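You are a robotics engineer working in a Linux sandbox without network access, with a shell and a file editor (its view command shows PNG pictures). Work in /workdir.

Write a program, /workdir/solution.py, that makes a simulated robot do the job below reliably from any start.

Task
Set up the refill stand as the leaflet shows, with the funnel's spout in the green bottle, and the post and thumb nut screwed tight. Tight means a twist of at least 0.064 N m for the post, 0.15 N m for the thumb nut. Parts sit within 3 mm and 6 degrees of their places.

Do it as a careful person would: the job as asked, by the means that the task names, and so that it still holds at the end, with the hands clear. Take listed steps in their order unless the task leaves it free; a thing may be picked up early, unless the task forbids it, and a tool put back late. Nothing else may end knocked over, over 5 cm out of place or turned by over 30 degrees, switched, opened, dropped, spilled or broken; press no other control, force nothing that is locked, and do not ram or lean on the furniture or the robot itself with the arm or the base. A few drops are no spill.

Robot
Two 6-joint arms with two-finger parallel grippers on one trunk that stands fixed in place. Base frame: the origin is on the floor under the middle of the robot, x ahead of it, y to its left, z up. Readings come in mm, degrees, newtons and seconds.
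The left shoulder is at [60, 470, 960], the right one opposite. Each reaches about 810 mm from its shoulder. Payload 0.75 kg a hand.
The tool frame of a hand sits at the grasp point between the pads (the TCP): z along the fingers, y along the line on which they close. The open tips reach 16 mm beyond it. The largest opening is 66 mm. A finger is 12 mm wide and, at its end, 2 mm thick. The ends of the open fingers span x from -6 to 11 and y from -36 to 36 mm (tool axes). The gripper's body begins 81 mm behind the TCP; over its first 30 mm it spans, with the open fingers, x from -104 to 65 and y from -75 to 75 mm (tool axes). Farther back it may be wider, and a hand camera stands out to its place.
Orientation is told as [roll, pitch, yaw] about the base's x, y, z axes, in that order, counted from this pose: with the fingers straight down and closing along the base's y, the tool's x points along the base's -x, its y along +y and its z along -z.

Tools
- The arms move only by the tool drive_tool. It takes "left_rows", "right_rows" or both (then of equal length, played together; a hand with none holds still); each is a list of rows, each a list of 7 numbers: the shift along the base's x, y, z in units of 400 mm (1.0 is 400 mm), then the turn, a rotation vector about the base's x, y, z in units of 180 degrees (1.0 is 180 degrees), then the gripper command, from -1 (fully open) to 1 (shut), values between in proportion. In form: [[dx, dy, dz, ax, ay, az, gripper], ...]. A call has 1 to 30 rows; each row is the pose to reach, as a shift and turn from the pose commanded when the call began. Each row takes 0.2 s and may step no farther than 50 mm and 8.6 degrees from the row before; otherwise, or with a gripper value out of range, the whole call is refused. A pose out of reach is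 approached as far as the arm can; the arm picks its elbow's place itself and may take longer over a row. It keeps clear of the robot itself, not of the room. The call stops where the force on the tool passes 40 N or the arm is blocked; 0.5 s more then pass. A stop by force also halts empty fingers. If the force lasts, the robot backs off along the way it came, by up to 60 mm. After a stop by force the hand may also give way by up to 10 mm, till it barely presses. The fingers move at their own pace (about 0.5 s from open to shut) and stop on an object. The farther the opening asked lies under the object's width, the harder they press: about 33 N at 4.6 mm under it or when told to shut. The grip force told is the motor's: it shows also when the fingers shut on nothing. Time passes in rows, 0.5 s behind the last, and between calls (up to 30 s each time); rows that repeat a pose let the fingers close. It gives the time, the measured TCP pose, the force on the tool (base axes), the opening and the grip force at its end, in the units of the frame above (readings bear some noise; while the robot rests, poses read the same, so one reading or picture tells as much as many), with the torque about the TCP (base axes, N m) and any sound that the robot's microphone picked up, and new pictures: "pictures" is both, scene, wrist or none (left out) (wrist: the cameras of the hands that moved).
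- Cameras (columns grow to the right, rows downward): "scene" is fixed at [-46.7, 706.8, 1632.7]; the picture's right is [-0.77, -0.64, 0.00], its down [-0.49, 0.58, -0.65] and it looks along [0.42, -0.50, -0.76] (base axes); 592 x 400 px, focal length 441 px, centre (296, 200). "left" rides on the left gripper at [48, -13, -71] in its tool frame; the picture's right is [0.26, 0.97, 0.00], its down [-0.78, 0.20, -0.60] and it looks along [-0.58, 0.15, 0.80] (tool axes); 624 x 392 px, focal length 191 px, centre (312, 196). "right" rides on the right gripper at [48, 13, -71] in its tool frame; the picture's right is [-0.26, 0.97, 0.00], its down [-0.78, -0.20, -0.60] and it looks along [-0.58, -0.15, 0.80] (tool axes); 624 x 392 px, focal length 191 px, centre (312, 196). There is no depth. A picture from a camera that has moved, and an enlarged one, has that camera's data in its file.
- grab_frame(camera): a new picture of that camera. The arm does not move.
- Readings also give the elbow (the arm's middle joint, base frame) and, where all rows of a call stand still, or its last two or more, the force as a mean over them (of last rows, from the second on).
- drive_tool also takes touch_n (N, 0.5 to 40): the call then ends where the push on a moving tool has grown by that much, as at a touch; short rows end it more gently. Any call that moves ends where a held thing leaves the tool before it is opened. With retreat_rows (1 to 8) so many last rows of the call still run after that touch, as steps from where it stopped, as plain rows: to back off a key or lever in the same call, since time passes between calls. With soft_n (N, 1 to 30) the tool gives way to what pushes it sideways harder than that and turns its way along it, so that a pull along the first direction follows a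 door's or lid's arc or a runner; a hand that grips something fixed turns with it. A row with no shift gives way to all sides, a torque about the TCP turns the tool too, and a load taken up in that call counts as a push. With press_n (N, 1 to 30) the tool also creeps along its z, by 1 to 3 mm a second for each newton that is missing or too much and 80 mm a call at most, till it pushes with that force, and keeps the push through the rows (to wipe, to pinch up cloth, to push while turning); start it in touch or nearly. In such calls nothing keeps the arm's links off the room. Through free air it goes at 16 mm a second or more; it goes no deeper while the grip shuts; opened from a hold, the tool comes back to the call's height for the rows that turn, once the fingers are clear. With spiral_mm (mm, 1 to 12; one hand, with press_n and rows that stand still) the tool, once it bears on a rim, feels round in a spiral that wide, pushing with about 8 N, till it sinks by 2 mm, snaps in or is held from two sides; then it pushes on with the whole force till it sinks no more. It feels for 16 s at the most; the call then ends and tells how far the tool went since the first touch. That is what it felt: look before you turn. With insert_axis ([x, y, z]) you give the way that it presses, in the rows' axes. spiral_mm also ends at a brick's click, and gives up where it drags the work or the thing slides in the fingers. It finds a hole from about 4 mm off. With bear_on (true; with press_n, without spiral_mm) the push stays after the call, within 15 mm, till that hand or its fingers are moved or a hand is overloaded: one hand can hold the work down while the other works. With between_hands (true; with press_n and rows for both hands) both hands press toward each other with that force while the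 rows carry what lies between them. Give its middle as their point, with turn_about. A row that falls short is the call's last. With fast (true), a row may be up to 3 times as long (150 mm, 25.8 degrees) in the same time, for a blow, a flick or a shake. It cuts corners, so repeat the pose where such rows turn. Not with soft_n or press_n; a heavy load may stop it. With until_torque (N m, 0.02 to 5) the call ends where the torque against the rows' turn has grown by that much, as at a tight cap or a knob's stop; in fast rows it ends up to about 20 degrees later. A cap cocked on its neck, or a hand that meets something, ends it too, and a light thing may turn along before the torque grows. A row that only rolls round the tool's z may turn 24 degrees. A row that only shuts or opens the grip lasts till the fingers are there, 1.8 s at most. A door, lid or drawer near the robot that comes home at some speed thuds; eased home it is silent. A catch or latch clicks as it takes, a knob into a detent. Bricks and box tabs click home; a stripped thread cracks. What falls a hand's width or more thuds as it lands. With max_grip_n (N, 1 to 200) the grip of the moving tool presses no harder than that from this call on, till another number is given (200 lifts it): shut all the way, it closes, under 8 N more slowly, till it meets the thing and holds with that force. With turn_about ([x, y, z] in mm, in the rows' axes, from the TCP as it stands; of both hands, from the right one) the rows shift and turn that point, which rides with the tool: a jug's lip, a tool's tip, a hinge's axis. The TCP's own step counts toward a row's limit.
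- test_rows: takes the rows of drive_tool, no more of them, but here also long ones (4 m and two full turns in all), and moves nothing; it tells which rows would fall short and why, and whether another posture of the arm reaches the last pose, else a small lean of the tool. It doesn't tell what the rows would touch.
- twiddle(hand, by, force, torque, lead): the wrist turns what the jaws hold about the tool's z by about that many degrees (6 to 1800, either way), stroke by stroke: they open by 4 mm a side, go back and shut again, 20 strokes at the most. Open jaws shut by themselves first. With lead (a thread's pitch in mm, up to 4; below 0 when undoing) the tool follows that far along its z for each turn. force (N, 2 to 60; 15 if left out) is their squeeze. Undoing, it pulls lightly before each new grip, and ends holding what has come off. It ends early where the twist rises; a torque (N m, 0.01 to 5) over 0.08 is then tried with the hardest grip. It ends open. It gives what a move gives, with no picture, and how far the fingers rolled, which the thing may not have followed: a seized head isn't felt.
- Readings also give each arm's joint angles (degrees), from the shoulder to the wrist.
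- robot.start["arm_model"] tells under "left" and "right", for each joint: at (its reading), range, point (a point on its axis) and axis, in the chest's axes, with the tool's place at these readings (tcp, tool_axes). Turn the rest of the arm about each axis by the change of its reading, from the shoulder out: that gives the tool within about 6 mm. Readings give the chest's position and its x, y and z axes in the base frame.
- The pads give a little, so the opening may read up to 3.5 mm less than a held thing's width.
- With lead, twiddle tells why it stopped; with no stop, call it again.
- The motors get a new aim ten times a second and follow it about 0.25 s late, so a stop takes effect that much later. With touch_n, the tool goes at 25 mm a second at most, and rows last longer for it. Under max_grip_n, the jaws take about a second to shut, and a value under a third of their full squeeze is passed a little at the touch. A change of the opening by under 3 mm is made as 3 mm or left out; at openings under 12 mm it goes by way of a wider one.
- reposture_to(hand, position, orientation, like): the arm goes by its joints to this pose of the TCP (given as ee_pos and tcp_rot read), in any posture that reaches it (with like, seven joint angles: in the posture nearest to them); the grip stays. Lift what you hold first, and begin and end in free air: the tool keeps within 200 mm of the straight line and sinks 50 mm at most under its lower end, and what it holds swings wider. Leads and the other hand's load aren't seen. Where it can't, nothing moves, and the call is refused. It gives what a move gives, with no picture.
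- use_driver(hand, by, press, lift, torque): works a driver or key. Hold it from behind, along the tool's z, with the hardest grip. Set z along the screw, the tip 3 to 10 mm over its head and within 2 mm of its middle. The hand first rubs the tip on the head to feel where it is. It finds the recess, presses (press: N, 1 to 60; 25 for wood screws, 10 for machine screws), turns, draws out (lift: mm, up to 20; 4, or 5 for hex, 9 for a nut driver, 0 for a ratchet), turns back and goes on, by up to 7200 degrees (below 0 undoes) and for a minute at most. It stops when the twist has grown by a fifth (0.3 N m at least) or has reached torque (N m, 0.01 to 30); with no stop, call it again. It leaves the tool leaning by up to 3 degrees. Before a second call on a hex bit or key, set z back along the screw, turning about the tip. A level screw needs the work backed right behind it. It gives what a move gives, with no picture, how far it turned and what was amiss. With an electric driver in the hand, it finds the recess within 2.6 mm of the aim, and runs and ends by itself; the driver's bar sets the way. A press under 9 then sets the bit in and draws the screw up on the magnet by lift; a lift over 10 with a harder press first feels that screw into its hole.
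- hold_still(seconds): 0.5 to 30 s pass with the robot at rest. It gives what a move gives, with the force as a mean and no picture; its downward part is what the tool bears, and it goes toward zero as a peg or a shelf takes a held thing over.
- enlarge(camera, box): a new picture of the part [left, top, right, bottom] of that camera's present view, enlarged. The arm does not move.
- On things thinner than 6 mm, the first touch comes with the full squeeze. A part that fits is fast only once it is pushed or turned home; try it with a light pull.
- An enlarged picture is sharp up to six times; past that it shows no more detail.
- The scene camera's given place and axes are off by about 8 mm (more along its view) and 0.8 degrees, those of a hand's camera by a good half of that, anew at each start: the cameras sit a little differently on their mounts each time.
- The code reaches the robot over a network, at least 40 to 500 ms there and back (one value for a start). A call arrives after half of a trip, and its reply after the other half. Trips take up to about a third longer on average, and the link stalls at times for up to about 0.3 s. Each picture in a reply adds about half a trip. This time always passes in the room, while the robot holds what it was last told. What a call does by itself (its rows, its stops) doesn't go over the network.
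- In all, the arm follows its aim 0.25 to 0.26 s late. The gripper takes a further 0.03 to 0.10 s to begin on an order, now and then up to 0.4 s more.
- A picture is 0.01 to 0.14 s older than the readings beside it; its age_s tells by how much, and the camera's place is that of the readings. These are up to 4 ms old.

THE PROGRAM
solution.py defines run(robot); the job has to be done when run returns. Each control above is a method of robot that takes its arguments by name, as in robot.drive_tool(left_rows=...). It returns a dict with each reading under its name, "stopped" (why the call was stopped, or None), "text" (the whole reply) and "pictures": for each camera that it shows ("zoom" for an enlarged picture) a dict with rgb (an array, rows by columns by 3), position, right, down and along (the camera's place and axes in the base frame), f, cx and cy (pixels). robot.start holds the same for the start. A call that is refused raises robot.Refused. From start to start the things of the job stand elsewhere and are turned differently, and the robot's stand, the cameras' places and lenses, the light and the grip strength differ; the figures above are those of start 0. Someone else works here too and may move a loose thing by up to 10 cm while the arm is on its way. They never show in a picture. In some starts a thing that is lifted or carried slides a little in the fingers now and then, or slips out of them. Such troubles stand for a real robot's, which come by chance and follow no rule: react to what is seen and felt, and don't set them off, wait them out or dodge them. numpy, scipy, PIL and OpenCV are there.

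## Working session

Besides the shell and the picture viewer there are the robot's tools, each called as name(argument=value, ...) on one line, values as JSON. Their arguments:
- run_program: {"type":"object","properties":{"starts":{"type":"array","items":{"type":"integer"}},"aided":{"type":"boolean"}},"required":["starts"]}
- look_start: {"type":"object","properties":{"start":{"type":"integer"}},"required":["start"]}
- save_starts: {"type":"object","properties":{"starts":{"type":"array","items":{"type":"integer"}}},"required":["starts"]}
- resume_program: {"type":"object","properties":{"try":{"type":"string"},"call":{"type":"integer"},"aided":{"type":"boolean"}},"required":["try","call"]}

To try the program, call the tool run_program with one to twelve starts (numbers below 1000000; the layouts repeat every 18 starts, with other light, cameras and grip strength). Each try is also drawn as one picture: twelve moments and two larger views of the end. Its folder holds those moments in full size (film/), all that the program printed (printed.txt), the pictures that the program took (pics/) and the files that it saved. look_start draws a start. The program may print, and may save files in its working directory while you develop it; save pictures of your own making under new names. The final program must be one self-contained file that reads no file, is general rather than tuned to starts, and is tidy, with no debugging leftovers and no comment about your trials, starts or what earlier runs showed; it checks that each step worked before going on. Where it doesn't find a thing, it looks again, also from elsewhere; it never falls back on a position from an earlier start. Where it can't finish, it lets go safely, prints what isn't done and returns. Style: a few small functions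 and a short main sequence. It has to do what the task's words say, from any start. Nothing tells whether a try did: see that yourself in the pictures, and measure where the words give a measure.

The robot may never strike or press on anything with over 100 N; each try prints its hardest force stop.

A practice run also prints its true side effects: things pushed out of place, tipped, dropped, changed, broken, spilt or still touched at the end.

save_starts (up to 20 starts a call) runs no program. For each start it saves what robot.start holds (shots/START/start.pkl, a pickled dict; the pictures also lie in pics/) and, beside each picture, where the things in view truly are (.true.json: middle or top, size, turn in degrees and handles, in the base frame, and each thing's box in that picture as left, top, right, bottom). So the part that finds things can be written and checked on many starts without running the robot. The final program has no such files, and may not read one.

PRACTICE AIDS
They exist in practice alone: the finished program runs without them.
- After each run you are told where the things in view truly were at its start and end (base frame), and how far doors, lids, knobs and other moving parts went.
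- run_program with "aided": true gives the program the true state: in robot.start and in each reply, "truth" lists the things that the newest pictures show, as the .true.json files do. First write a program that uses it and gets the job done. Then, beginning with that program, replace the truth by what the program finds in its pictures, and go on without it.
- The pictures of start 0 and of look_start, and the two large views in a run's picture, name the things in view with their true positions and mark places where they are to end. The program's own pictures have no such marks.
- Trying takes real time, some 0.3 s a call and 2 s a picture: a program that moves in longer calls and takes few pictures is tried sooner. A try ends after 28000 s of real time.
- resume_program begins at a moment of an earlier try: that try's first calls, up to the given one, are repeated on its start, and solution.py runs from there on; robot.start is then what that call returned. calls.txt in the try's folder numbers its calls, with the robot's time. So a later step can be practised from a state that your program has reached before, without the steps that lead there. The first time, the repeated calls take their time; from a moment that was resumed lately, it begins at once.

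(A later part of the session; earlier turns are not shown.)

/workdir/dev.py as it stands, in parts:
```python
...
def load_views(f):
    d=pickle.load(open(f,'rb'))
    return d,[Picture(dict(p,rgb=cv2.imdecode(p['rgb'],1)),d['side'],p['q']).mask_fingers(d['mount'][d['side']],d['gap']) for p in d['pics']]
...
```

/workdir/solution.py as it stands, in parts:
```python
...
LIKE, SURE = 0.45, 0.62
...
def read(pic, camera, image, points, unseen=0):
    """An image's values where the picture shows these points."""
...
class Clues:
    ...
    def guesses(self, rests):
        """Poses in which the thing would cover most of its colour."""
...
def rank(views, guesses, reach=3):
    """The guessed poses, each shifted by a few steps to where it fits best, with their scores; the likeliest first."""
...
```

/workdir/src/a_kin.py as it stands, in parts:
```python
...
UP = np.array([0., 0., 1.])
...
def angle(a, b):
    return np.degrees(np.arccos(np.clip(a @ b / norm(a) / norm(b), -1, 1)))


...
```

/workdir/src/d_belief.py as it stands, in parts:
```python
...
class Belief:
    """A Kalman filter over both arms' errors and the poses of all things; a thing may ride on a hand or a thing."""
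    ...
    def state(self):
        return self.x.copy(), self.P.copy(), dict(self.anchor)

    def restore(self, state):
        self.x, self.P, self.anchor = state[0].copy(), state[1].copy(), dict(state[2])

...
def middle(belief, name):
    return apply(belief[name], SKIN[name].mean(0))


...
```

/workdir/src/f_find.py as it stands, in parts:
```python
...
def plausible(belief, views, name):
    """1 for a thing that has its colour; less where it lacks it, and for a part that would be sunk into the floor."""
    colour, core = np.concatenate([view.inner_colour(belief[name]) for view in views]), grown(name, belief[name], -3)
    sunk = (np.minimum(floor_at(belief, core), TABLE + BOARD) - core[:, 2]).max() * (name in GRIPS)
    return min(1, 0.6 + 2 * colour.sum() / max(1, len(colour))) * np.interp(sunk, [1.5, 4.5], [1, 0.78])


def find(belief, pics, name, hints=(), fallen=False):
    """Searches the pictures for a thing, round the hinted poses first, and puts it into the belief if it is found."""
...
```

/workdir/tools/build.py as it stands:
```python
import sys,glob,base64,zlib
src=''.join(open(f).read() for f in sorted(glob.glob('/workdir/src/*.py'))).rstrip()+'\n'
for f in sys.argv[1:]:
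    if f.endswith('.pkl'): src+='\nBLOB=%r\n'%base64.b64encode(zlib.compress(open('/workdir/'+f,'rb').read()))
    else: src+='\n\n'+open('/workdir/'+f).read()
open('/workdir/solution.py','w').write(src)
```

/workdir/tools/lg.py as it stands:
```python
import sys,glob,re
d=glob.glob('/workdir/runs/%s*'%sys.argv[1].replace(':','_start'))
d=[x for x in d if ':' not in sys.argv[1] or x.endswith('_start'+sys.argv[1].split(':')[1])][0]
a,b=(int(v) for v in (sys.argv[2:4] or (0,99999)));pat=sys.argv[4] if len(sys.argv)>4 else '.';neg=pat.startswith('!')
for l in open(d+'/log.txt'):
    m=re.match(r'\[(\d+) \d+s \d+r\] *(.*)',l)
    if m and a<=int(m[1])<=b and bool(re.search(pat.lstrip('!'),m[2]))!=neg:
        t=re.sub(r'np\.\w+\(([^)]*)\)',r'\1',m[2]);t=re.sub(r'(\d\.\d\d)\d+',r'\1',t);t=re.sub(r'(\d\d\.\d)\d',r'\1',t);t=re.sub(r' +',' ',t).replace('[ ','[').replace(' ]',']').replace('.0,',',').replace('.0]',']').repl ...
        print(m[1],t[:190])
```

```bash
cd /workdir; export OMP_NUM_THREADS=1; cat > e.py <<'E'
from tools.sub import sub
sub('f','''belief.restore(state or start)
        note('hint', name, share, state and plausible(belief, views, name))
        best = max(best, (state and share * plausible(belief, views, name) or 0, state), key=lambda b: b[0])''','''belief.restore(state)
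        note('hint', name, share, plausible(belief, views, name))
        best = max(best, (share * plausible(belief, views, name), state), key=lambda b: b[0])''')
sub('d','start, best, ways = belief.state(), (0, None),','start, best, ways = belief.state(), (-1, None),')
E
python3 e.py; cat > t53.py <<'E'
from dev import *
import dev
def note(*w): print('   ',*w)
dev.note=note
for n,s in ((50,51),(622,623)):
    d,pics=load_views('runs/030_start71/views%04d.pkl'%n)
    st=pickle.load(open('runs/030_start71/state%04d.pkl'%s,'rb'));B=Belief();B.__dict__.update(st['belief'])
    was=B['thumb nut']
    print(find(B,pics,'thumb nut',[was],True),middle(B,'thumb nut'),angle(B['thumb nut'][:3,2],UP))
E
python3 t53.py; timeout 560 python3 t29.py 030:71 030:61 030:65 030:68 2>&1 | cut -c1-200
```

```text
    hint thumb nut 0.7060232067587887 0.78
    find thumb nut [0.6  0.59 0.57 0.56] 0.74
0.7363185538740726 [ 512.54 -189.79  763.08] 26.409415685799896
    hint thumb nut 0.6887281562284362 0.7886347395529515
    find thumb nut [0.6  0.59 0.59 0.59] 0.68
0.6843561356567303 [ 513.4  -186.87  763.93] 22.8341089429626
030_start71 54s unsure ['thumb nut']
   OFF post [-241.14  131.41   -5.99] tilt 0/0
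   MISSING thumb nut
      funn:0.73 post:0.77 foot:0.77 leaf:0.81 cup:0.80 bott:0.73 stra:0.75 funn:0.83 lid:0.70 post:0.75 slee:0.82 ring:0.75 thum:0.50 tie 0.68 [-7.86 -7.86]
      colour cup:0.94 bott:0.82 stra:0.84 funn:0.72 lid:0.81 post:0.73 slee:0.74 ring:0.94
030_start61 50s unsure []
      funn:0.65 post:0.78 foot:0.76 leaf:0.77 cup:0.77 bott:0.80 stra:0.61 funn:0.61 lid:0.70 post:0.70 slee:0.76 ring:0.74 thum:0.74 tie 0.63 [ -3.93 -11.79]
      colour cup:0.68 bott:0.73 stra:0.65 funn:0.32 lid:0.59 post:0.60 slee:0.68 ring:0.95 thum:0.78
030_start65 60s unsure []
      funn:0.75 post:0.75 foot:0.79 leaf:0.74 cup:0.78 bott:0.75 stra:0.73 funn:0.71 lid:0.74 post:0.64 slee:0.82 ring:0.79 thum:0.68 tie 0.45 [-27.5  -23.57]
      colour cup:0.90 bott:0.85 stra:0.68 funn:0.91 lid:0.78 post:0.60 slee:0.78 ring:0.91 thum:0.79
030_start68 59s unsure []
      funn:0.77 post:0.76 foot:0.71 leaf:0.76 cup:0.76 bott:0.70 stra:0.69 funn:0.67 lid:0.70 post:0.64 slee:0.80 ring:0.76 thum:0.68 tie 0.65 [  0.   -11.79]
      colour cup:0.91 bott:0.80 stra:0.76 funn:0.75 lid:0.84 post:0.49 slee:0.70 ring:0.96 thum:0.83
```

```bash
cd /workdir; export OMP_NUM_THREADS=1; grep -n "hint\|find\|tie" runs/030_start71/log.txt | head -24 | cut -c1-150; grep -h "hint post\|find post " runs/0{27,29,30}_*/log.txt | awk '{ $2="";$3=""; print}' | cut -c1-100 | head -70
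```

```text
2:[22 30s 36r] find funnel board [0.59 0.59 0.59 0.58] 0.73
3:[41 59s 76r] find post board [0.56 0.55 0.54 0.51] 0.77
4:[41 59s 128r] find foot [0.64 0.62 0.58 0.58] 0.77
5:[41 59s 133r] tie 0.68 [-7.86 -7.86]
6:[41 59s 189r] find leaflet [0.67 0.67 0.66 0.66] 0.81
7:[41 59s 195r] find cup [0.84 0.7  0.54 0.35] 0.80
8:[41 59s 238r] find bottle [0.71 0.71 0.56 0.45] 0.73
9:[41 59s 247r] find strainer [0.82 0.81 0.81 0.72] 0.75
10:[41 59s 249r] hint funnel 0.32 0.93
11:[41 59s 306r] find funnel [0.51 0.45 0.45 0.44] 0.83
12:[41 59s 311r] find lid [0.65 0.42 0.42 0.4 ] 0.70
13:[41 59s 313r] hint post 0.61 1
14:[41 59s 314r] hint post 0.15 1
15:[41 59s 315r] hint post 0.25 1
16:[41 59s 323r] find post [0.62 0.6  0.51 0.5 ] 0.75
17:[41 59s 332r] find sleeve [0.77 0.77 0.7  0.7 ] 0.82
18:[41 59s 359r] find ring arm [0.73 0.69 0.48 0.47] 0.75
19:[41 59s 395r] find thumb nut [0.42 0.41 0.39 0.39] 0.50
22:[50 103s 437r] find thumb nut [0.43 0.43 0.43 0.42] 0.59
23:[50 103s 438r] hint post 0.47 0.60
24:[50 103s 438r] hint post 0.68 1
25:[50 103s 439r] hint post 0 0.60
26:[50 103s 439r] hint post 0 0.60
27:[50 103s 444r] find post [0.55 0.55 0.52 0.49] 0.68
[40   find post board [0.64 0.64 0.63 0.56] 0.82
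[40   hint post 0.66 1
[40   find post [] 0.66
[41   find post board [0.66 0.65 0.65 0.65] 0.82
[41   hint post 0.63 1
[41   find post [] 0.63
[40   find post board [0.53 0.51 0.51 0.5 ] 0.80
[40   hint post 0.61 1
[40   find post [0.56 0.53 0.53 0.48] 0.61
[787   hint post board 0.30 1
[787   find post board [0.74 0.72 0.72 0.71] 0.79
[41   find post board [0.54 0.54 0.54 0.53] 0.81
[41   hint post 0.65 1
[41   find post [] 0.65
[41   find post board [0.68 0.67 0.67 0.66] 0.78
[41   hint post 0.62 1
[41   find post [0.5 0.49 0.43 0.41] 0.62
[40   find post board [0.64 0.64 0.63 0.63] 0.77
[40   hint post 0.65 1
[40   find post [] 0.65
[41   find post board [0.49 0.49 0.49 0.49] 0.79
[41   hint post 0.63 1
[41   find post [] 0.63
[40   find post board [0.61 0.6 0.6 0.58] 0.77
[40   hint post 0.60 1
[40   find post [0.52 0.48 0.47 0.45] 0.60
[346   hint post 0.54 1
[346   hint post 0.54 1
[346   find post [0.55 0.52 0.46 0.46] 0.55
[40   find post board [0.65 0.64 0.63 0.62] 0.78
[40   hint post 0.66 1
[40   find post [] 0.66
[41   find post board [0.65 0.64 0.61 0.61] 0.81
[41   hint post 0.65 1
[41   find post [] 0.65
[40   find post board [0.51 0.5 0.5 0.5 ] 0.75
[40   hint post 0.59 1
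[40   find post [0.6 0.52 0.51 0.46] 0.59
[49   hint post 0.63 1
[49   hint post 0.63 1
[49   find post [0.56 0.51 0.49 0.48] 0.63
[5351   hint post board 0.46 0.93
[5351   find post board [0.27 0.27 0.21 0.2 ] 0.55
[41   find post board [0.62 0.61 0.61 0.61] 0.81
[41   hint post 0.62 1
[41   find post [0.52 0.52 0.48 0.33] 0.62
[40   find post board [0.64 0.63 0.56 0.55] 0.83
[40   hint post 0.64 1
[40   hint post 0.22 0.91
[40   hint post 0.20 0.99
[40   find post [] 0.64
[41   find post board [0.66 0.65 0.65 0.65] 0.81
[41   hint post 0.62 1
[41   hint post 0.26 1
[41   hint post 0.26 1
[41   find post [] 0.62
[40   find post board [0.54 0.53 0.51 0.5 ] 0.80
[40   hint post 0.63 1
[40   hint post 0.20 1
[40   hint post 0.19 1
[40   find post [] 0.63
[40   find post board [0.63 0.62 0.6 0.6 ] 0.77
[40   hint post 0.64 1
[40   hint post 0.10 0.98
[40   hint post 0.12 1
[40   find post [] 0.64
[41   find post board [0.49 0.49 0.49 0.49] 0.79
[41   hint post 0.61 1
[41   hint post 0.22 0.93
[41   hint post 0.22 0.96
```

```bash
cd /workdir; export OMP_NUM_THREADS=1; cat > e.py <<'E'
from tools.sub import sub
sub('f','''    ranked = rank(views, [T for view in views for T in view.guesses(rests)]) if best[0] < SURE + 0.06 * fallen else []
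''','''    settled = best[0] > SURE + (0.06 if fallen else -0.08)
    ranked = [] if settled else rank(views, [T for view in views for T in view.guesses(rests)])
''')
E
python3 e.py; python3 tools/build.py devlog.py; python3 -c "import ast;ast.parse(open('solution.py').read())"
```

```text
(no output)
```

run_program(starts=[57,63,66,85,69,70,89,75,81,88,83,86], aided=true)

```text
start 57: the program ran to its end; ended at 2429 s after 1644 calls; force stops 1, the hardest at 41 N; side effects: none; picture: runs/031_start57/film.png
truly, at the start (base frame, mm): stand foot middle [296.0, -90.0, 765.0], turned 168.0 degrees; spacer sleeve middle [363.0, -364.0, 815.0], turned -84.0 degrees; ring arm middle [285.0, -246.0, 771.0], turned 82.0 degrees; bottle cup middle [247.0, 281.0, 767.0], turned -167.0 degrees; refill bottle middle [326.0, 208.0, 802.0], turned -74.0 degrees; funnel middle [362.0, 78.0, 798.0], turned -116.0 degrees; strainer middle [267.0, 83.0, 766.0], turned 137.0 degrees; funnel lid middle [241.0, 194.0, 770.0], turned 82.0 degrees; post middle [352.0, -265.0, 839.0], turned -84.0 degrees; thumb nut middle [272.0, -406.0, 763.0], turned 124.0 degrees; funnel board middle [280.0, 171.0, 781.0], turned -84.0 degrees; post board middle [292.0, -317.0, 775.0], turned -84.0 degrees; crumpled wet wipe middle [544.0, -226.0, 762.0], its own corners [[478.0, -187.0, 778.0], [510.0, -263.0, 753.0], [580.0, -280.0, 770.0], [569.0, -183.0, 753.0]], 54% lying open; fresh wet wipe middle [589.0, -341.0, 760.0], its own corners [[514.0, -323.0, 760.0], [514.0, -360.0, 760.0], [664.0, -360.0, 760.0], [664.0, -322.0, 760.0]], 65% lying open; pack of wet wipes middle [590.0, -342.0, 759.0]; plastic basket middle [623.0, -294.0, 788.0], turned -90.0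 degrees
truly, at the end (base frame, mm): stand foot middle [312.0, -122.0, 765.0], turned -178.0 degrees; spacer sleeve middle [362.0, -120.0, 825.0], turned 6.0 degrees; ring arm middle [318.0, -122.0, 898.0], turned -178.0 degrees; bottle cup middle [283.0, -123.0, 772.0], turned -63.0 degrees; refill bottle middle [284.0, -123.0, 810.0], turned -160.0 degrees; funnel middle [362.0, 78.0, 798.0], turned -116.0 degrees; strainer middle [267.0, 83.0, 766.0], turned 137.0 degrees; funnel lid middle [241.0, 194.0, 770.0], turned 82.0 degrees; post middle [362.0, -120.0, 849.0], turned 48.0 degrees; thumb nut middle [362.0, -120.0, 928.0], turned -48.0 degrees; post board middle [292.0, -317.0, 775.0], turned -84.0 degrees; funnel board middle [280.0, 171.0, 781.0], turned -84.0 degrees; dish cloth middle [493.0, -642.0, 751.0], its own corners [[398.0, -543.0, 751.0], [393.0, -731.0, 751.0], [581.0, -738.0, 751.0], [587.0, -550.0, 751.0]], 100% lying open
truly, parts that move: night lotion flip lid turns from 0 (shut) to 150 (open) degrees: -0 at the start, -0 to -0 on the way, -0 at the end; hand lotion flip lid turns from 0 (shut) to 150 (open) degrees: -0 at the start, -0 to -0 on the way, -0 at the end
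Trying again: the bottle does not sit right.
Trying again: something is in the way of the left hand.
Trying again: something is in the way of the left hand.
Trying again: the left arm was stopped.
Trying again: the thumb nut is not gripped.
Trying again: the thumb nut is not gripped.
Trying again: the thumb nut is not gripped.
Trying again: no clear way for the left hand.
Trying again: the thumb nut is not gripped.
Trying again: no clear way for the left hand.
Trying again: the ring arm is not where it was.
Not done: screw the thumb nut, mount the funnel, mount the strainer, mount the lid, inspect the stand.

start 63: the program ran to its end; ended at 1728 s after 1163 calls; force stops 0; side effects: none; picture: runs/031_start63/film.png
truly, at the start (base frame, mm): stand foot middle [442.0, 4.0, 765.0], turned 23.0 degrees; spacer sleeve middle [484.0, -263.0, 815.0], turned -80.0 degrees; ring arm middle [402.0, -301.0, 771.0], turned 129.0 degrees; bottle cup middle [319.0, 319.0, 768.0], turned 95.0 degrees; refill bottle middle [497.0, 308.0, 802.0], turned -87.0 degrees; funnel middle [442.0, 223.0, 798.0], turned -155.0 degrees; strainer middle [337.0, 132.0, 766.0], turned -90.0 degrees; funnel lid middle [315.0, 223.0, 770.0], turned -89.0 degrees; post middle [467.0, -165.0, 839.0], turned -80.0 degrees; thumb nut middle [308.0, -268.0, 762.0], turned 180.0 degrees; funnel board middle [385.0, 223.0, 781.0], turned -96.0 degrees; post board middle [411.0, -220.0, 775.0], turned -80.0 degrees; crumpled wet wipe middle [644.0, -176.0, 762.0], its own corners [[578.0, -137.0, 778.0], [610.0, -213.0, 753.0], [680.0, -230.0, 770.0], [669.0, -133.0, 753.0]], 54% lying open; refill stand leaflet middle [677.0, 248.0, 883.0], turned -95.0 degrees
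truly, at the end (base frame, mm): stand foot middle [386.0, -2.0, 765.0], turned 48.0 degrees; spacer sleeve middle [352.0, -38.0, 825.0], turned 19.0 degrees; ring arm middle [381.0, -6.0, 899.0], turned 48.0 degrees; bottle cup middle [405.0, 18.0, 772.0], turned 9.0 degrees; refill bottle middle [404.0, 19.0, 810.0], turned -20.0 degrees; funnel middle [405.0, 19.0, 886.0], turned 130.0 degrees; strainer middle [406.0, 19.0, 928.0], turned -136.0 degrees; funnel lid middle [405.0, 20.0, 946.0], turned 155.0 degrees; post middle [352.0, -38.0, 849.0], turned -33.0 degrees; thumb nut middle [352.0, -38.0, 921.0], turned -15.0 degrees; funnel board middle [385.0, 223.0, 781.0], turned -96.0 degrees; post board middle [409.0, -222.0, 775.0], turned -81.0 degrees
truly, parts that move: hand lotion flip lid turns from 0 (shut) to 150 (open) degrees: -0 at the start, -0 to -0 on the way, -0 at the end
Trying again: the right arm was stopped.
Trying again: the post is not found.
Trying again: the post is not found.
Trying again: the right arm was stopped.
The stand is set up.

start 66: the program ran to its end; ended at 1594 s after 1077 calls; force stops 0; side effects: none; picture: runs/031_start66/film.png
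truly, at the start (base frame, mm): stand foot middle [434.0, -105.0, 765.0], turned -158.0 degrees; spacer sleeve middle [478.0, -406.0, 815.0], turned -102.0 degrees; ring arm middle [418.0, -336.0, 771.0], turned -102.0 degrees; bottle cup middle [352.0, 227.0, 768.0], turned -85.0 degrees; refill bottle middle [465.0, 273.0, 802.0], turned 30.0 degrees; funnel middle [510.0, 165.0, 798.0], turned -63.0 degrees; strainer middle [408.0, 70.0, 766.0], turned 128.0 degrees; funnel lid middle [421.0, 175.0, 770.0], turned -85.0 degrees; post middle [499.0, -309.0, 839.0], turned -102.0 degrees; thumb nut middle [338.0, -347.0, 763.0], turned -129.0 degrees; post board middle [426.0, -338.0, 775.0], turned -102.0 degrees; funnel board middle [425.0, 175.0, 781.0], turned -85.0 degrees; crumpled wet wipe middle [694.0, -226.0, 762.0], its own corners [[628.0, -187.0, 778.0], [660.0, -263.0, 753.0], [730.0, -280.0, 770.0], [719.0, -183.0, 753.0]], 54% lying open
truly, at the end (base frame, mm): stand foot middle [385.0, -124.0, 765.0], turned 173.0 degrees; spacer sleeve middle [436.0, -130.0, 825.0], turned 11.0 degrees; ring arm middle [392.0, -124.0, 899.0], turned 172.0 degrees; bottle cup middle [358.0, -121.0, 772.0], turned 121.0 degrees; refill bottle middle [359.0, -122.0, 810.0], turned 24.0 degrees; funnel middle [359.0, -120.0, 886.0], turned 13.0 degrees; strainer middle [358.0, -120.0, 928.0], turned 112.0 degrees; funnel lid middle [358.0, -120.0, 946.0], turned -177.0 degrees; post middle [435.0, -130.0, 849.0], turned 119.0 degrees; thumb nut middle [435.0, -130.0, 921.0], turned -94.0 degrees; post board middle [426.0, -339.0, 775.0], turned -103.0 degrees
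truly, parts that move: night lotion flip lid turns from 0 (shut) to 150 (open) degrees: -0 at the start, -0 to -0 on the way, -0 at the end; elbow rub flip lid turns from 0 (shut) to 150 (open) degrees: -0 at the start, -0 to -0 on the way, -0 at the end; hand lotion flip lid turns from 0 (shut) to 150 (open) degrees: -0 at the start, -0 to -0 on the way, -0 at the end
Trying again: the post is not where it was.
Trying again: the post is not found.
The stand is set up.

start 85: the program ran to its end; ended at 1568 s after 1096 calls; force stops 0; side effects: none; picture: runs/031_start85/film.png
truly, at the start (base frame, mm): stand foot middle [477.0, -136.0, 765.0], turned -70.0 degrees; spacer sleeve middle [511.0, -402.0, 815.0], turned -85.0 degrees; ring arm middle [444.0, -447.0, 771.0], turned 101.0 degrees; bottle cup middle [383.0, 210.0, 768.0], turned 119.0 degrees; refill bottle middle [604.0, 197.0, 769.0], turned 103.0 degrees; funnel middle [547.0, 23.0, 798.0], turned 141.0 degrees; strainer middle [456.0, 12.0, 766.0], turned -26.0 degrees; funnel lid middle [476.0, 111.0, 770.0], turned 84.0 degrees; post middle [501.0, -303.0, 839.0], turned -85.0 degrees; thumb nut middle [377.0, -461.0, 761.0], turned -39.0 degrees; funnel board middle [452.0, 121.0, 781.0], turned -89.0 degrees; post board middle [441.0, -354.0, 775.0], turned -85.0 degrees; refill stand leaflet middle [737.0, 95.0, 883.0], turned -97.0 degrees
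truly, at the end (base frame, mm): stand foot middle [406.0, -112.0, 765.0], turned 63.0 degrees; spacer sleeve middle [384.0, -157.0, 825.0], turned -47.0 degrees; ring arm middle [403.0, -118.0, 899.0], turned 63.0 degrees; bottle cup middle [419.0, -87.0, 772.0], turned 57.0 degrees; refill bottle middle [419.0, -87.0, 810.0], turned -84.0 degrees; funnel middle [419.0, -88.0, 886.0], turned 78.0 degrees; strainer middle [419.0, -88.0, 928.0], turned -36.0 degrees; funnel lid middle [419.0, -88.0, 946.0], turned 0.0 degrees; post middle [384.0, -157.0, 849.0], turned -5.0 degrees; thumb nut middle [384.0, -157.0, 921.0], turned 62.0 degrees; post board middle [441.0, -354.0, 775.0], turned -85.0 degrees
truly, parts that move: night lotion flip lid turns from 0 (shut) to 150 (open) degrees: -0 at the start, -0 to -0 on the way, -0 at the end; elbow rub flip lid turns from 0 (shut) to 150 (open) degrees: -0 at the start, -0 to -0 on the way, -0 at the end; hand lotion flip lid turns from 0 (shut) to 150 (open) degrees: -0 at the start, -0 to -0 on the way, -0 at the end
The stand is set up.

start 69: the program ran to its end; ended at 1762 s after 1042 calls; force stops 0; side effects: none; picture: runs/031_start69/film.png
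truly, at the start (base frame, mm): stand foot middle [389.0, 40.0, 765.0], turned 19.0 degrees; spacer sleeve middle [420.0, -274.0, 815.0], turned -82.0 degrees; ring arm middle [359.0, -191.0, 771.0], turned -82.0 degrees; bottle cup middle [300.0, 332.0, 768.0], turned -98.0 degrees; refill bottle middle [424.0, 348.0, 802.0], turned 23.0 degrees; funnel middle [469.0, 206.0, 771.0], turned 119.0 degrees; strainer middle [282.0, 165.0, 766.0], turned -76.0 degrees; funnel lid middle [380.0, 267.0, 770.0], turned -102.0 degrees; post middle [406.0, -175.0, 839.0], turned -82.0 degrees; thumb nut middle [359.0, -294.0, 763.0], turned -44.0 degrees; funnel board middle [359.0, 264.0, 781.0], turned -98.0 degrees; post board middle [348.0, -228.0, 775.0], turned -82.0 degrees; refill stand leaflet middle [645.0, 198.0, 883.0], turned -93.0 degrees; crumpled wet wipe middle [594.0, -126.0, 762.0], its own corners [[528.0, -87.0, 778.0], [560.0, -163.0, 753.0], [630.0, -180.0, 770.0], [619.0, -83.0, 753.0]], 54% lying open; fresh wet wipe middle [639.0, -241.0, 760.0], its own corners [[564.0, -223.0, 760.0], [564.0, -260.0, 760.0], [714.0, -260.0, 760.0], [714.0, -222.0, 760.0]], 65% lying open; pack of wet wipes middle [640.0, -242.0, 759.0]
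truly, at the end (base frame, mm): stand foot middle [376.0, -8.0, 765.0], turned 42.0 degrees; spacer sleeve middle [339.0, -42.0, 825.0], turned 26.0 degrees; ring arm middle [371.0, -13.0, 899.0], turned 42.0 degrees; bottle cup middle [396.0, 12.0, 772.0], turned -56.0 degrees; refill bottle middle [396.0, 12.0, 810.0], turned 76.0 degrees; funnel middle [397.0, 10.0, 886.0], turned 10.0 degrees; strainer middle [397.0, 10.0, 928.0], turned -135.0 degrees; funnel lid middle [397.0, 10.0, 946.0], turned -24.0 degrees; post middle [339.0, -42.0, 849.0], turned -107.0 degrees; thumb nut middle [339.0, -42.0, 921.0], turned 33.0 degrees; funnel board middle [358.0, 265.0, 781.0], turned -98.0 degrees; post board middle [348.0, -228.0, 775.0], turned -82.0 degrees
Trying again: the right arm was stopped.
Trying again: the right arm was stopped.
Trying again: the thumb nut is not where it was.
Trying again: no hand can bring the thumb nut to its place.
The stand is set up.

start 70: the program ran to its end; ended at 1297 s after 938 calls; force stops 0; side effects: none; picture: runs/031_start70/film.png
truly, at the start (base frame, mm): stand foot middle [378.0, -69.0, 765.0], turned 17.0 degrees; spacer sleeve middle [417.0, -333.0, 815.0], turned -89.0 degrees; ring arm middle [352.0, -247.0, 771.0], turned -91.0 degrees; bottle cup middle [331.0, 291.0, 766.0], turned 8.0 degrees; refill bottle middle [421.0, 15.0, 780.0], turned -165.0 degrees; funnel middle [271.0, 170.0, 798.0], turned -2.0 degrees; strainer middle [295.0, 59.0, 765.0], turned -109.0 degrees; funnel lid middle [423.0, 258.0, 770.0], turned 71.0 degrees; post middle [416.0, -233.0, 839.0], turned -89.0 degrees; thumb nut middle [341.0, -342.0, 763.0], turned -27.0 degrees; funnel board middle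 [350.0, 175.0, 781.0], turned -90.0 degrees; post board middle [352.0, -279.0, 775.0], turned -89.0 degrees; refill stand leaflet middle [663.0, 69.0, 883.0], turned -90.0 degrees; crumpled wet wipe middle [594.0, -226.0, 762.0], its own corners [[528.0, -187.0, 778.0], [560.0, -263.0, 753.0], [630.0, -280.0, 770.0], [619.0, -183.0, 753.0]], 54% lying open; fresh wet wipe middle [640.0, -341.0, 760.0], its own corners [[564.0, -322.0, 760.0], [565.0, -360.0, 760.0], [715.0, -360.0, 760.0], [714.0, -322.0, 760.0]], 65% lying open; pack of wet wipes middle [640.0, -342.0, 759.0]
truly, at the end (base frame, mm): stand foot middle [358.0, -62.0, 765.0], turned 50.0 degrees; spacer sleeve middle [325.0, -100.0, 825.0], turned 51.0 degrees; ring arm middle [353.0, -67.0, 899.0], turned 49.0 degrees; bottle cup middle [376.0, -40.0, 772.0], turned 53.0 degrees; refill bottle middle [376.0, -41.0, 810.0], turned -131.0 degrees; funnel middle [375.0, -40.0, 886.0], turned 43.0 degrees; strainer middle [375.0, -40.0, 928.0], turned 150.0 degrees; funnel lid middle [375.0, -40.0, 946.0], turned -55.0 degrees; post middle [325.0, -100.0, 849.0], turned -33.0 degrees; thumb nut middle [325.0, -100.0, 921.0], turned 171.0 degrees; post board middle [352.0, -279.0, 775.0], turned -89.0 degrees; funnel board middle [350.0, 175.0, 781.0], turned -90.0 degrees
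Trying again: the ring arm is not where it was.
The stand is set up.

start 89: the program ran to its end; ended at 1466 s after 1075 calls; force stops 0; side effects: none; picture: runs/031_start89/film.png
truly, at the start (base frame, mm): stand foot middle [436.0, -14.0, 765.0], turned -23.0 degrees; spacer sleeve middle [448.0, -311.0, 815.0], turned -99.0 degrees; ring arm middle [315.0, -341.0, 770.0], turned -29.0 degrees; bottle cup middle [323.0, 316.0, 768.0], turned 81.0 degrees; refill bottle middle [460.0, 305.0, 802.0], turned -105.0 degrees; funnel middle [507.0, 165.0, 770.0], turned -106.0 degrees; strainer middle [352.0, 115.0, 766.0], turned 110.0 degrees; funnel lid middle [378.0, 225.0, 770.0], turned -88.0 degrees; post middle [464.0, -213.0, 839.0], turned -99.0 degrees; thumb nut middle [512.0, -189.0, 762.0], turned -86.0 degrees; funnel board middle [382.0, 225.0, 781.0], turned -88.0 degrees; post board middle [392.0, -247.0, 775.0], turned -99.0 degrees; refill stand leaflet middle [692.0, 123.0, 883.0], turned -91.0 degrees; crumpled wet wipe middle [644.0, -176.0, 762.0], its own corners [[578.0, -137.0, 778.0], [610.0, -213.0, 753.0], [680.0, -230.0, 770.0], [669.0, -133.0, 753.0]], 54% lying open
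truly, at the end (base frame, mm): stand foot middle [414.0, -26.0, 765.0], turned 49.0 degrees; spacer sleeve middle [381.0, -64.0, 825.0], turned -31.0 degrees; ring arm middle [410.0, -31.0, 899.0], turned 49.0 degrees; bottle cup middle [433.0, -5.0, 772.0], turned -49.0 degrees; refill bottle middle [433.0, -5.0, 810.0], turned -72.0 degrees; funnel middle [432.0, -4.0, 886.0], turned -173.0 degrees; strainer middle [432.0, -4.0, 928.0], turned 122.0 degrees; funnel lid middle [432.0, -4.0, 946.0], turned 2.0 degrees; post middle [382.0, -64.0, 849.0], turned 79.0 degrees; thumb nut middle [382.0, -64.0, 921.0], turned -123.0 degrees; post board middle [394.0, -245.0, 775.0], turned -98.0 degrees; funnel board middle [380.0, 226.0, 781.0], turned -88.0 degrees
truly, parts that move: foot talc flip lid turns from 0 (shut) to 150 (open) degrees: -0 at the start, -0 to -0 on the way, -0 at the end
Trying again: the right arm was stopped.
Trying again: the thumb nut does not sit right.
The stand is set up.

start 75: the program ran to its end; ended at 1198 s after 895 calls; force stops 0; side effects: none; picture: runs/031_start75/film.png
truly, at the start (base frame, mm): stand foot middle [296.0, -90.0, 765.0], turned 168.0 degrees; spacer sleeve middle [363.0, -364.0, 815.0], turned -84.0 degrees; ring arm middle [285.0, -246.0, 771.0], turned 82.0 degrees; bottle cup middle [247.0, 281.0, 767.0], turned -167.0 degrees; refill bottle middle [326.0, 208.0, 802.0], turned -74.0 degrees; funnel middle [362.0, 78.0, 798.0], turned -116.0 degrees; strainer middle [267.0, 83.0, 766.0], turned 137.0 degrees; funnel lid middle [241.0, 194.0, 770.0], turned 82.0 degrees; post middle [352.0, -265.0, 839.0], turned -84.0 degrees; thumb nut middle [272.0, -406.0, 763.0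], turned 124.0 degrees; funnel board middle [280.0, 171.0, 781.0], turned -84.0 degrees; refill stand leaflet middle [583.0, 141.0, 883.0], turned -85.0 degrees; post board middle [292.0, -317.0, 775.0], turned -84.0 degrees; crumpled wet wipe middle [544.0, -226.0, 762.0], its own corners [[478.0, -187.0, 778.0], [510.0, -263.0, 753.0], [580.0, -280.0, 770.0], [569.0, -183.0, 753.0]], 54% lying open; fresh wet wipe middle [589.0, -341.0, 760.0], its own corners [[514.0, -323.0, 760.0], [514.0, -360.0, 760.0], [664.0, -360.0, 760.0], [664.0, -322.0, 760.0]], 65% lying open; pack of wet wipes middle [590.0, -342.0, 759.0]
truly, at the end (base frame, mm): stand foot middle [299.0, -94.0, 765.0], turned 165.0 degrees; spacer sleeve middle [347.0, -107.0, 825.0], turned -109.0 degrees; ring arm middle [305.0, -96.0, 899.0], turned 165.0 degrees; bottle cup middle [271.0, -87.0, 772.0], turned -76.0 degrees; refill bottle middle [271.0, -86.0, 810.0], turned -16.0 degrees; funnel middle [272.0, -88.0, 886.0], turned 135.0 degrees; strainer middle [272.0, -88.0, 928.0], turned 127.0 degrees; funnel lid middle [272.0, -88.0, 946.0], turned 170.0 degrees; post middle [347.0, -107.0, 849.0], turned -60.0 degrees; thumb nut middle [347.0, -107.0, 921.0], turned -137.0 degrees; post board middle [292.0, -317.0, 775.0], turned -84.0 degrees; funnel board middle [280.0, 171.0, 781.0], turned -84.0 degrees
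truly, parts that move: hand lotion flip lid turns from 0 (shut) to 150 (open) degrees: -0 at the start, -0 to -0 on the way, -0 at the end; spray bottle trigger turns from 0 (shut) to 20 (open) degrees: -0 at the start, -0 to -0 on the way, -0 at the end
The stand is set up.

start 81: the program ran to its end; ended at 1241 s after 904 calls; force stops 0; side effects: none; picture: runs/031_start81/film.png
truly, at the start (base frame, mm): stand foot middle [442.0, 4.0, 765.0], turned 23.0 degrees; spacer sleeve middle [484.0, -263.0, 815.0], turned -80.0 degrees; ring arm middle [402.0, -301.0, 771.0], turned 129.0 degrees; bottle cup middle [319.0, 319.0, 768.0], turned 95.0 degrees; refill bottle middle [497.0, 308.0, 802.0], turned -87.0 degrees; funnel middle [442.0, 223.0, 798.0], turned -155.0 degrees; strainer middle [337.0, 132.0, 766.0], turned -90.0 degrees; funnel lid middle [315.0, 223.0, 770.0], turned -89.0 degrees; post middle [467.0, -165.0, 839.0], turned -80.0 degrees; thumb nut middle [308.0, -268.0, 762.0], turned 180.0 degrees; post board middle [411.0, -220.0, 775.0], turned -80.0 degrees; funnel board middle [385.0, 223.0, 781.0], turned -96.0 degrees; crumpled wet wipe middle [644.0, -176.0, 762.0], its own corners [[578.0, -137.0, 778.0], [610.0, -213.0, 753.0], [680.0, -230.0, 770.0], [669.0, -133.0, 753.0]], 54% lying open
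truly, at the end (base frame, mm): stand foot middle [388.0, -2.0, 765.0], turned 47.0 degrees; spacer sleeve middle [355.0, -39.0, 825.0], turned 56.0 degrees; ring arm middle [384.0, -7.0, 899.0], turned 47.0 degrees; bottle cup middle [407.0, 19.0, 772.0], turned -33.0 degrees; refill bottle middle [407.0, 19.0, 810.0], turned 16.0 degrees; funnel middle [408.0, 18.0, 886.0], turned 115.0 degrees; strainer middle [408.0, 17.0, 928.0], turned 43.0 degrees; funnel lid middle [408.0, 17.0, 946.0], turned 179.0 degrees; post middle [355.0, -39.0, 849.0], turned 70.0 degrees; thumb nut middle [355.0, -39.0, 921.0], turned 21.0 degrees; funnel board middle [385.0, 223.0, 781.0], turned -96.0 degrees; post board middle [410.0, -221.0, 775.0], turned -81.0 degrees
truly, parts that move: hand lotion flip lid turns from 0 (shut) to 150 (open) degrees: -0 at the start, -0 to -0 on the way, -0 at the end
The stand is set up.

start 88: the program ran to its end; ended at 1403 s after 938 calls; force stops 0; side effects: none; picture: runs/031_start88/film.png
truly, at the start (base frame, mm): stand foot middle [378.0, -69.0, 765.0], turned 17.0 degrees; spacer sleeve middle [417.0, -333.0, 815.0], turned -90.0 degrees; ring arm middle [352.0, -247.0, 771.0], turned -91.0 degrees; bottle cup middle [331.0, 291.0, 766.0], turned 8.0 degrees; refill bottle middle [421.0, 15.0, 780.0], turned -165.0 degrees; funnel middle [271.0, 170.0, 798.0], turned -2.0 degrees; strainer middle [295.0, 59.0, 765.0], turned -109.0 degrees; funnel lid middle [423.0, 258.0, 770.0], turned 71.0 degrees; post middle [416.0, -233.0, 839.0], turned -90.0 degrees; thumb nut middle [341.0, -342.0, 763.0], turned -27.0 degrees; funnel board middle [350.0, 175.0, 781.0], turned -90.0 degrees; post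 board middle [352.0, -279.0, 775.0], turned -90.0 degrees; refill stand leaflet middle [663.0, 68.0, 883.0], turned -90.0 degrees; crumpled wet wipe middle [594.0, -226.0, 762.0], its own corners [[528.0, -187.0, 778.0], [560.0, -263.0, 753.0], [630.0, -280.0, 770.0], [619.0, -183.0, 753.0]], 54% lying open; fresh wet wipe middle [639.0, -341.0, 760.0], its own corners [[564.0, -323.0, 760.0], [564.0, -360.0, 760.0], [714.0, -360.0, 760.0], [714.0, -322.0, 760.0]], 65% lying open; pack of wet wipes middle [640.0, -342.0, 759.0]
truly, at the end (base frame, mm): stand foot middle [377.0, -77.0, 765.0], turned 37.0 degrees; spacer sleeve middle [338.0, -108.0, 825.0], turned -141.0 degrees; ring arm middle [372.0, -81.0, 899.0], turned 37.0 degrees; bottle cup middle [400.0, -59.0, 772.0], turned -139.0 degrees; refill bottle middle [400.0, -60.0, 810.0], turned -141.0 degrees; funnel middle [400.0, -61.0, 886.0], turned -101.0 degrees; strainer middle [399.0, -60.0, 928.0], turned -119.0 degrees; funnel lid middle [399.0, -60.0, 946.0], turned 144.0 degrees; post middle [337.0, -107.0, 849.0], turned 179.0 degrees; thumb nut middle [337.0, -107.0, 921.0], turned -106.0 degrees; post board middle [351.0, -279.0, 775.0], turned -90.0 degrees; funnel board middle [350.0, 175.0, 781.0], turned -90.0 degrees
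The stand is set up.

start 83: the program ran to its end; ended at 1054 s after 824 calls; force stops 0; side effects: none; picture: runs/031_start83/film.png
truly, at the start (base frame, mm): stand foot middle [392.0, -102.0, 765.0], turned 153.0 degrees; spacer sleeve middle [409.0, -439.0, 815.0], turned -89.0 degrees; ring arm middle [287.0, -303.0, 771.0], turned -150.0 degrees; bottle cup middle [286.0, 213.0, 768.0], turned -117.0 degrees; refill bottle middle [412.0, 193.0, 802.0], turned 23.0 degrees; funnel middle [465.0, 121.0, 772.0], turned -82.0 degrees; strainer middle [246.0, 56.0, 766.0], turned -73.0 degrees; funnel lid middle [343.0, 100.0, 770.0], turned 10.0 degrees; post middle [408.0, -339.0, 839.0], turned -89.0 degrees; thumb nut middle [456.0, -386.0, 761.0], turned -113.0 degrees; funnel board middle [320.0, 126.0, 781.0], turned -85.0 degrees; refill stand leaflet middle [610.0, 52.0, 883.0], turned -89.0 degrees; post board middle [343.0, -385.0, 775.0], turned -89.0 degrees; crumpled wet wipe middle [594.0, -276.0, 762.0], its own corners [[528.0, -237.0, 778.0], [560.0, -313.0, 753.0], [630.0, -330.0, 770.0], [619.0, -233.0, 753.0]], 54% lying open; fresh wet wipe middle [640.0, -391.0, 760.0], its own corners [[564.0, -372.0, 760.0], [565.0, -410.0, 760.0], [715.0, -410.0, 760.0], [714.0, -372.0, 760.0]], 65% lying open; pack of wet wipes middle [640.0, -392.0, 759.0]
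truly, at the end (base frame, mm): stand foot middle [390.0, -113.0, 765.0], turned 146.0 degrees; spacer sleeve middle [433.0, -141.0, 825.0], turned 149.0 degrees; ring arm middle [396.0, -116.0, 899.0], turned 146.0 degrees; bottle cup middle [368.0, -98.0, 772.0], turned -71.0 degrees; refill bottle middle [368.0, -97.0, 810.0], turned 71.0 degrees; funnel middle [368.0, -96.0, 886.0], turned -116.0 degrees; strainer middle [369.0, -97.0, 928.0], turned 32.0 degrees; funnel lid middle [369.0, -97.0, 946.0], turned -30.0 degrees; post middle [432.0, -141.0, 849.0], turned -56.0 degrees; thumb nut middle [432.0, -141.0, 921.0], turned -169.0 degrees; post board middle [343.0, -385.0, 775.0], turned -90.0 degrees
The stand is set up.

start 86: the program ran to its end; ended at 1179 s after 963 calls; force stops 0; side effects: none; picture: runs/031_start86/film.png
truly, at the start (base frame, mm): stand foot middle [426.0, -72.0, 765.0], turned -89.0 degrees; spacer sleeve middle [398.0, -397.0, 815.0], turned -94.0 degrees; ring arm middle [327.0, -257.0, 771.0], turned 22.0 degrees; bottle cup middle [266.0, 199.0, 768.0], turned -74.0 degrees; refill bottle middle [412.0, 262.0, 802.0], turned -107.0 degrees; funnel middle [464.0, 108.0, 798.0], turned -170.0 degrees; strainer middle [372.0, 82.0, 766.0], turned 66.0 degrees; funnel lid middle [344.0, 161.0, 770.0], turned -74.0 degrees; post middle [405.0, -298.0, 839.0], turned -94.0 degrees; thumb nut middle [448.0, -320.0, 762.0], turned 169.0 degrees; funnel board middle [347.0, 162.0, 781.0], turned -74.0 degrees; post board middle [337.0, -338.0, 775.0], turned -94.0 degrees; refill stand leaflet middle [626.0, 133.0, 883.0], turned -87.0 degrees; crumpled wet wipe middle [594.0, -226.0, 762.0],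 its own corners [[528.0, -187.0, 778.0], [560.0, -263.0, 753.0], [630.0, -280.0, 770.0], [619.0, -183.0, 753.0]], 54% lying open
truly, at the end (base frame, mm): stand foot middle [325.0, -75.0, 765.0], turned 176.0 degrees; spacer sleeve middle [376.0, -78.0, 825.0], turned 21.0 degrees; ring arm middle [332.0, -75.0, 899.0], turned 176.0 degrees; bottle cup middle [298.0, -74.0, 772.0], turned -156.0 degrees; refill bottle middle [298.0, -74.0, 810.0], turned 157.0 degrees; funnel middle [298.0, -74.0, 886.0], turned -98.0 degrees; strainer middle [298.0, -73.0, 928.0], turned 171.0 degrees; funnel lid middle [298.0, -74.0, 946.0], turned -148.0 degrees; post middle [375.0, -78.0, 849.0], turned -152.0 degrees; thumb nut middle [375.0, -78.0, 921.0], turned 96.0 degrees; post board middle [336.0, -338.0, 775.0], turned -94.0 degrees; funnel board middle [347.0, 162.0, 781.0], turned -74.0 degrees
truly, parts that move: hand lotion flip lid turns from 0 (shut) to 150 (open) degrees: -0 at the start, -0 to -0 on the way, -0 at the end
Trying again: the foot is not where it was.
The stand is set up.
```

```bash
cd /workdir; python3 tools/lg.py 031:57 0 9999 'TROUBLE|STOPPED|STEP|awkward|steady|ring miss|SOUND|regrip' | cut -c1-170 | head -110
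```

```text
2 STEP survey table
51 STEP position foot
51 awkward 0.00
52 STEP mount post
94 STEP screw post
113 regrip 0.36 [-0.09 0.08 4.29]
124 regrip 0.57 [-0.2 0.17 3.16]
136 regrip 0.81 [-0.27 0.18 2.19]
147 regrip 0.27 [-0.13 0.1 0.98]
159 regrip 0.57 [-0.34 -0.08 0.3]
192 regrip 0.87 [-0.19 0.15 0.47]
205 regrip 0.85 [-0.3 -0.08 0.26]
235 STEP mount sleeve
317 STEP mount cup
355 STEP mount bottle
1029 TROUBLE the bottle does not sit right bottle
1045 STEP mount bottle
1074 TROUBLE something is in the way of the left hand None
1099 STEP mount bottle
1126 TROUBLE something is in the way of the left hand None
1151 STEP mount bottle
1223 STEP mount ring arm
1275 STEP mount thumb nut
1320 STEP screw thumb nut
1329 steady 4.50
1332 STOPPED drive_tool stopped in row 17 (left hand): the force on the tool passed its limit at 41 N (the readings are from after the stop) (hand on the other arm); the 
1332 TROUBLE the left arm was stopped None
1349 STEP position foot
1349 awkward 0.00
1350 STEP screw thumb nut
1362 steady 6.00
1379 ring miss 2.89
1389 regrip 6.14 [-0.05 0.04 8.31]
1389 TROUBLE the thumb nut is not gripped thumb nut
1408 STEP screw thumb nut
1423 steady 5.29
1447 ring miss 0.57
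1454 regrip 5.47 [-0.12 0.11 8.3]
1454 TROUBLE the thumb nut is not gripped thumb nut
1473 STEP screw thumb nut
1488 steady 4.60
1512 ring miss -0.19
1519 regrip 5.31 [0.15 0.47 8.41]
1519 TROUBLE the thumb nut is not gripped thumb nut
1526 TROUBLE no clear way for the left hand None
1544 STEP screw thumb nut
1559 steady 5.28
1580 ring miss -1.10
1590 regrip 7.06 [0.05 0.19 8.62]
1590 TROUBLE the thumb nut is not gripped thumb nut
1597 TROUBLE no clear way for the left hand None
1615 STEP screw thumb nut
1631 steady 4.36
1636 TROUBLE the ring arm is not where it was ring arm
```

View /workdir/runs/031_start57/film.png

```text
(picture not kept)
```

```bash
cd /workdir; python3 tools/lg.py 031:57 355 420 '!xx' | cut -c1-190 | head -50; echo ...; python3 tools/lg.py 031:57 1005 1160 '!xx' | cut -c1-190 | grep -v "look" | head -60
```

```text
355 CHECKPOINT mount cup 355
355 STEP mount bottle
355 sits bottle [297.4 -50.7 -6.36] 0.37 -85.6
355 plan bottle (6.50, 'left') 10.0 38 None
360 look left {funnelB:.68 postB:.82 foot:.72 cup:.71 strainer:.74 funnel:.73 lid:.57 post:.46 sleeve:.73 ringarm:.51 bottle:.75}
364 look left {funnelB:.67 postB:.83 foot:.69 cup:.66 strainer:.75 funnel:.70 lid:.56 sleeve:.72 ringarm:.54 bottle:.76}
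371 look left {funnelB:.78 postB:.81 foot:.68 cup:.65 strainer:.75 funnel:.64 lid:.61 post:.50 sleeve:.74 ringarm:.53 bottle:.76}
371 in hand [13.9 1.23 74.4] [-0.17 -0.02 -0.98] 37.0
371 place 2.26
375 look left {postB:.75 foot:.81 cup:.80 post:.51 sleeve:.68 bottle:.80}
379 look left {postB:.78 foot:.82 cup:.78 post:.57 sleeve:.78 bottle:.81}
387 lined up 1.00 [2.7 0.61 18.3] 0.98
388 down [-4.38 -2.65 22.4] [-1.4, 6.6, 0.1] 1
389 down [1.42 3.4 18.5] [1.4, -2.4, -1.2] 0
390 down [-4.4 -1.03 21.7] [-2.6, 6.5, -0.8] 1
391 down [2.27 -0.66 17.3] [2.8, -7.8, -0.5] 0
392 down [-4.06 -2.27 21.1] [-2.4, 7, 0] 1
393 down [1.86 0.12 16.6] [1.5, -8.8, 0] 0
394 down [-4.19 -2.89 20.5] [-0.6, 3.1, 0.2] 1
395 down [0.25 1.91 17] [3.8, -8.3, 0.1] 0
396 down [-4.1 -1.29 21.3] [-2.7, 6.3, -0.3] 1
397 down [0.66 0.29 17.1] [2.1, -2.9, -1.8] 0
398 down [-3.41 -1.5 20.9] [-2.8, 6.4, 0] 1
399 down [0.45 0.5 16.5] [2.5, -7.3, -1] 0
400 down [-4.68 -0.8 19.6] [-3.9, 5.8, 0.1] 1
401 down [-0.22 -0.05 17.6] [2.4, -6.6, 0.1] 0
402 down [-4.49 -2.38 21.4] [-0.9, 2.5, 0.9] 1
403 down [1.94 1.79 16.6] [0.6, -2, -1.1] 0
404 down [-4.8 -1.22 19.9] [-2.1, 5.7, -0.4] 1
405 down [-0.11 0.19 18.2] [2.1, -7.7, 1.4] 0
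406 down [-4.03 -1.67 22.1] [-2.8, 7.2, -0.9] 1
407 down [2.96 0.76 16.6] [4.6, -8, -0.1] 0
408 down [-3.89 -2.56 20.5] [-2.5, 5.8, -0.7] 1
409 down [1.04 2.43 17.8] [0.5, -2.2, -1.9] 0
410 down [-3.38 -1.67 20.8] [-2, 5.8, 0.1] 1
411 down [-0.13 0.05 17.8] [1.9, -4.7, 6.7] 0
412 down [-4.96 -0.01 21.5] [-2.4, 6.7, -0.3] 1
413 down [0.6 -1.44 18.4] [2.1, -7.5, 0.6] 0
414 down [-3.4 -2.55 22.2] [-2, 4.5, -0.1] 1
415 down [1.26 1.52 17.6] [2.5, -6.7, -1] 0
416 down [-4.1 -0.53 21.2] [-2.3, 6.7, 0] 1
417 down [0.61 -2.34 18.5] [3.1, -8.2, -0.1] 0
418 down [-3.19 -2.7 22.2] [-2.2, 6.5, -0.4] 1
419 down [1.81 2.86 17.4] [2.8, -7.9, -0.4] 0
420 down [-3.79 -1.8 21.5] [-2.9, 6.5, -0.3] 1
...
1016 lined up 1.00 [1.76 0.51 18.7] 15.0
1017 down [-5.24 -1.71 15.7] [-2.1, 3.8, 12.9] 0
1018 down [-3.85 -1.5 11.7] [-1.4, 3.7, 12.1] 0
1019 down [-0.68 -0.73 3.69] [0, 0.5, 12.1] 0
1020 down [-1.67 -0.68 -5.08] [1.5, -4.9, 13] 0
1023 again bottle 0.43
1023 again foot 0.61
1023 seen [-3.16 -0.73 -4.69] 15.7
1029 again bottle 0.62
1029 sits bottle [-5.26 -0.98 -2.19] 17.3 -42.2
1029 TROUBLE the bottle does not sit right bottle
1030 CHECKPOINT trouble 1030
1045 review bottle {funnelB:.80 postB:.75 foot:.61 cup:.62 strainer:.56 funnel:.75 lid:.74 post:.67 sleeve:.83 ringarm:.77 thumbnut:.80 bottle:.22}
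1045 review bottle {funnelB:.80 postB:.75 foot:.60 cup:.62 strainer:.56 funnel:.74 lid:.74 post:.69 sleeve:.84 ringarm:.77 thumbnut:.80 bottle:.22}
1045 hint bottle 0.35 0.51
1045 hint bottle 0.34 0.62
1045 find bottle [0.55 0.54 0.54 0.53] 0.79
1045 bottle err [-0.16 3.51 -1.47] tilt 114.6/116 yaw 117.6/48.0 [289, -154, 783] @ 1045
1045 STEP mount bottle
1045 sits bottle [-31.7 5.67 36.2] 114.7 27.4
1045 aside [450. -200. 750.] None
1045 aside [450. -260. 750.] None
1045 aside [375. -350. 756.] None
1045 aside [435. -320. 750.] None
1045 aside [465. -140. 750.] None
1045 aside [285. 310. 750.] None
1045 plan bottle (2.87, 'left') 10.0 38 relay
1045 plan bottle (5.75, 'right') 135.0 38 None
1063 in hand [18.0 0.61 -8.83] [-0.7 -0.02 0.71] 37.0
1074 short by [-20.6 -9.93 -3.27 1.26 2.13 -3.92]
1074 TROUBLE something is in the way of the left hand None
1075 CHECKPOINT trouble 1075
1081 place inf
1081 place inf
1081 place inf
1081 place inf
1081 place inf
1081 place inf
1089 again bottle 0.60
1099 review bottle {funnelB:.69 postB:.78 foot:.76 cup:.82 strainer:.61 funnel:.74 lid:.71 post:.65 sleeve:.83 ringarm:.75 thumbnut:.76 bottle:.29}
1099 review bottle {funnelB:.69 postB:.78 foot:.76 cup:.82 strainer:.61 funnel:.74 lid:.73 post:.65 sleeve:.83 ringarm:.76 thumbnut:.77 bottle:.28}
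1099 hint bottle 0.33 1.00
1099 hint bottle 0.40 0.60
1099 find bottle [0.71 0.69 0.64 0.64] 0.78
1099 bottle err [2.96 5.16 -1.08] tilt 90.8/90 yaw -131.2/86.0 [265, -167, 769] @ 1099
1099 STEP mount bottle
1099 sits bottle [-73.2 55.2 5.48] 91.0 136.9
1099 aside [450. -215. 750.] None
1099 aside [375. -350. 756.] None
1099 aside [465. -155. 750.] None
1099 aside [450. -275. 750.] None
1099 aside [435. -335. 750.] None
1099 aside [285. 310. 750.] None
1099 plan bottle (14.5, 'left') 45.0 38 relay
1099 plan bottle (11.9, 'right') 75.0 38 None
1115 in hand [21.0 -1.47 17.9] [-0.94 0. -0.33] 37.2
1126 short by [-4.25 -6.92 10.4 0.21 0.17 -1.9]
1126 TROUBLE something is in the way of the left hand None
1127 CHECKPOINT trouble 1127
1133 place inf
```

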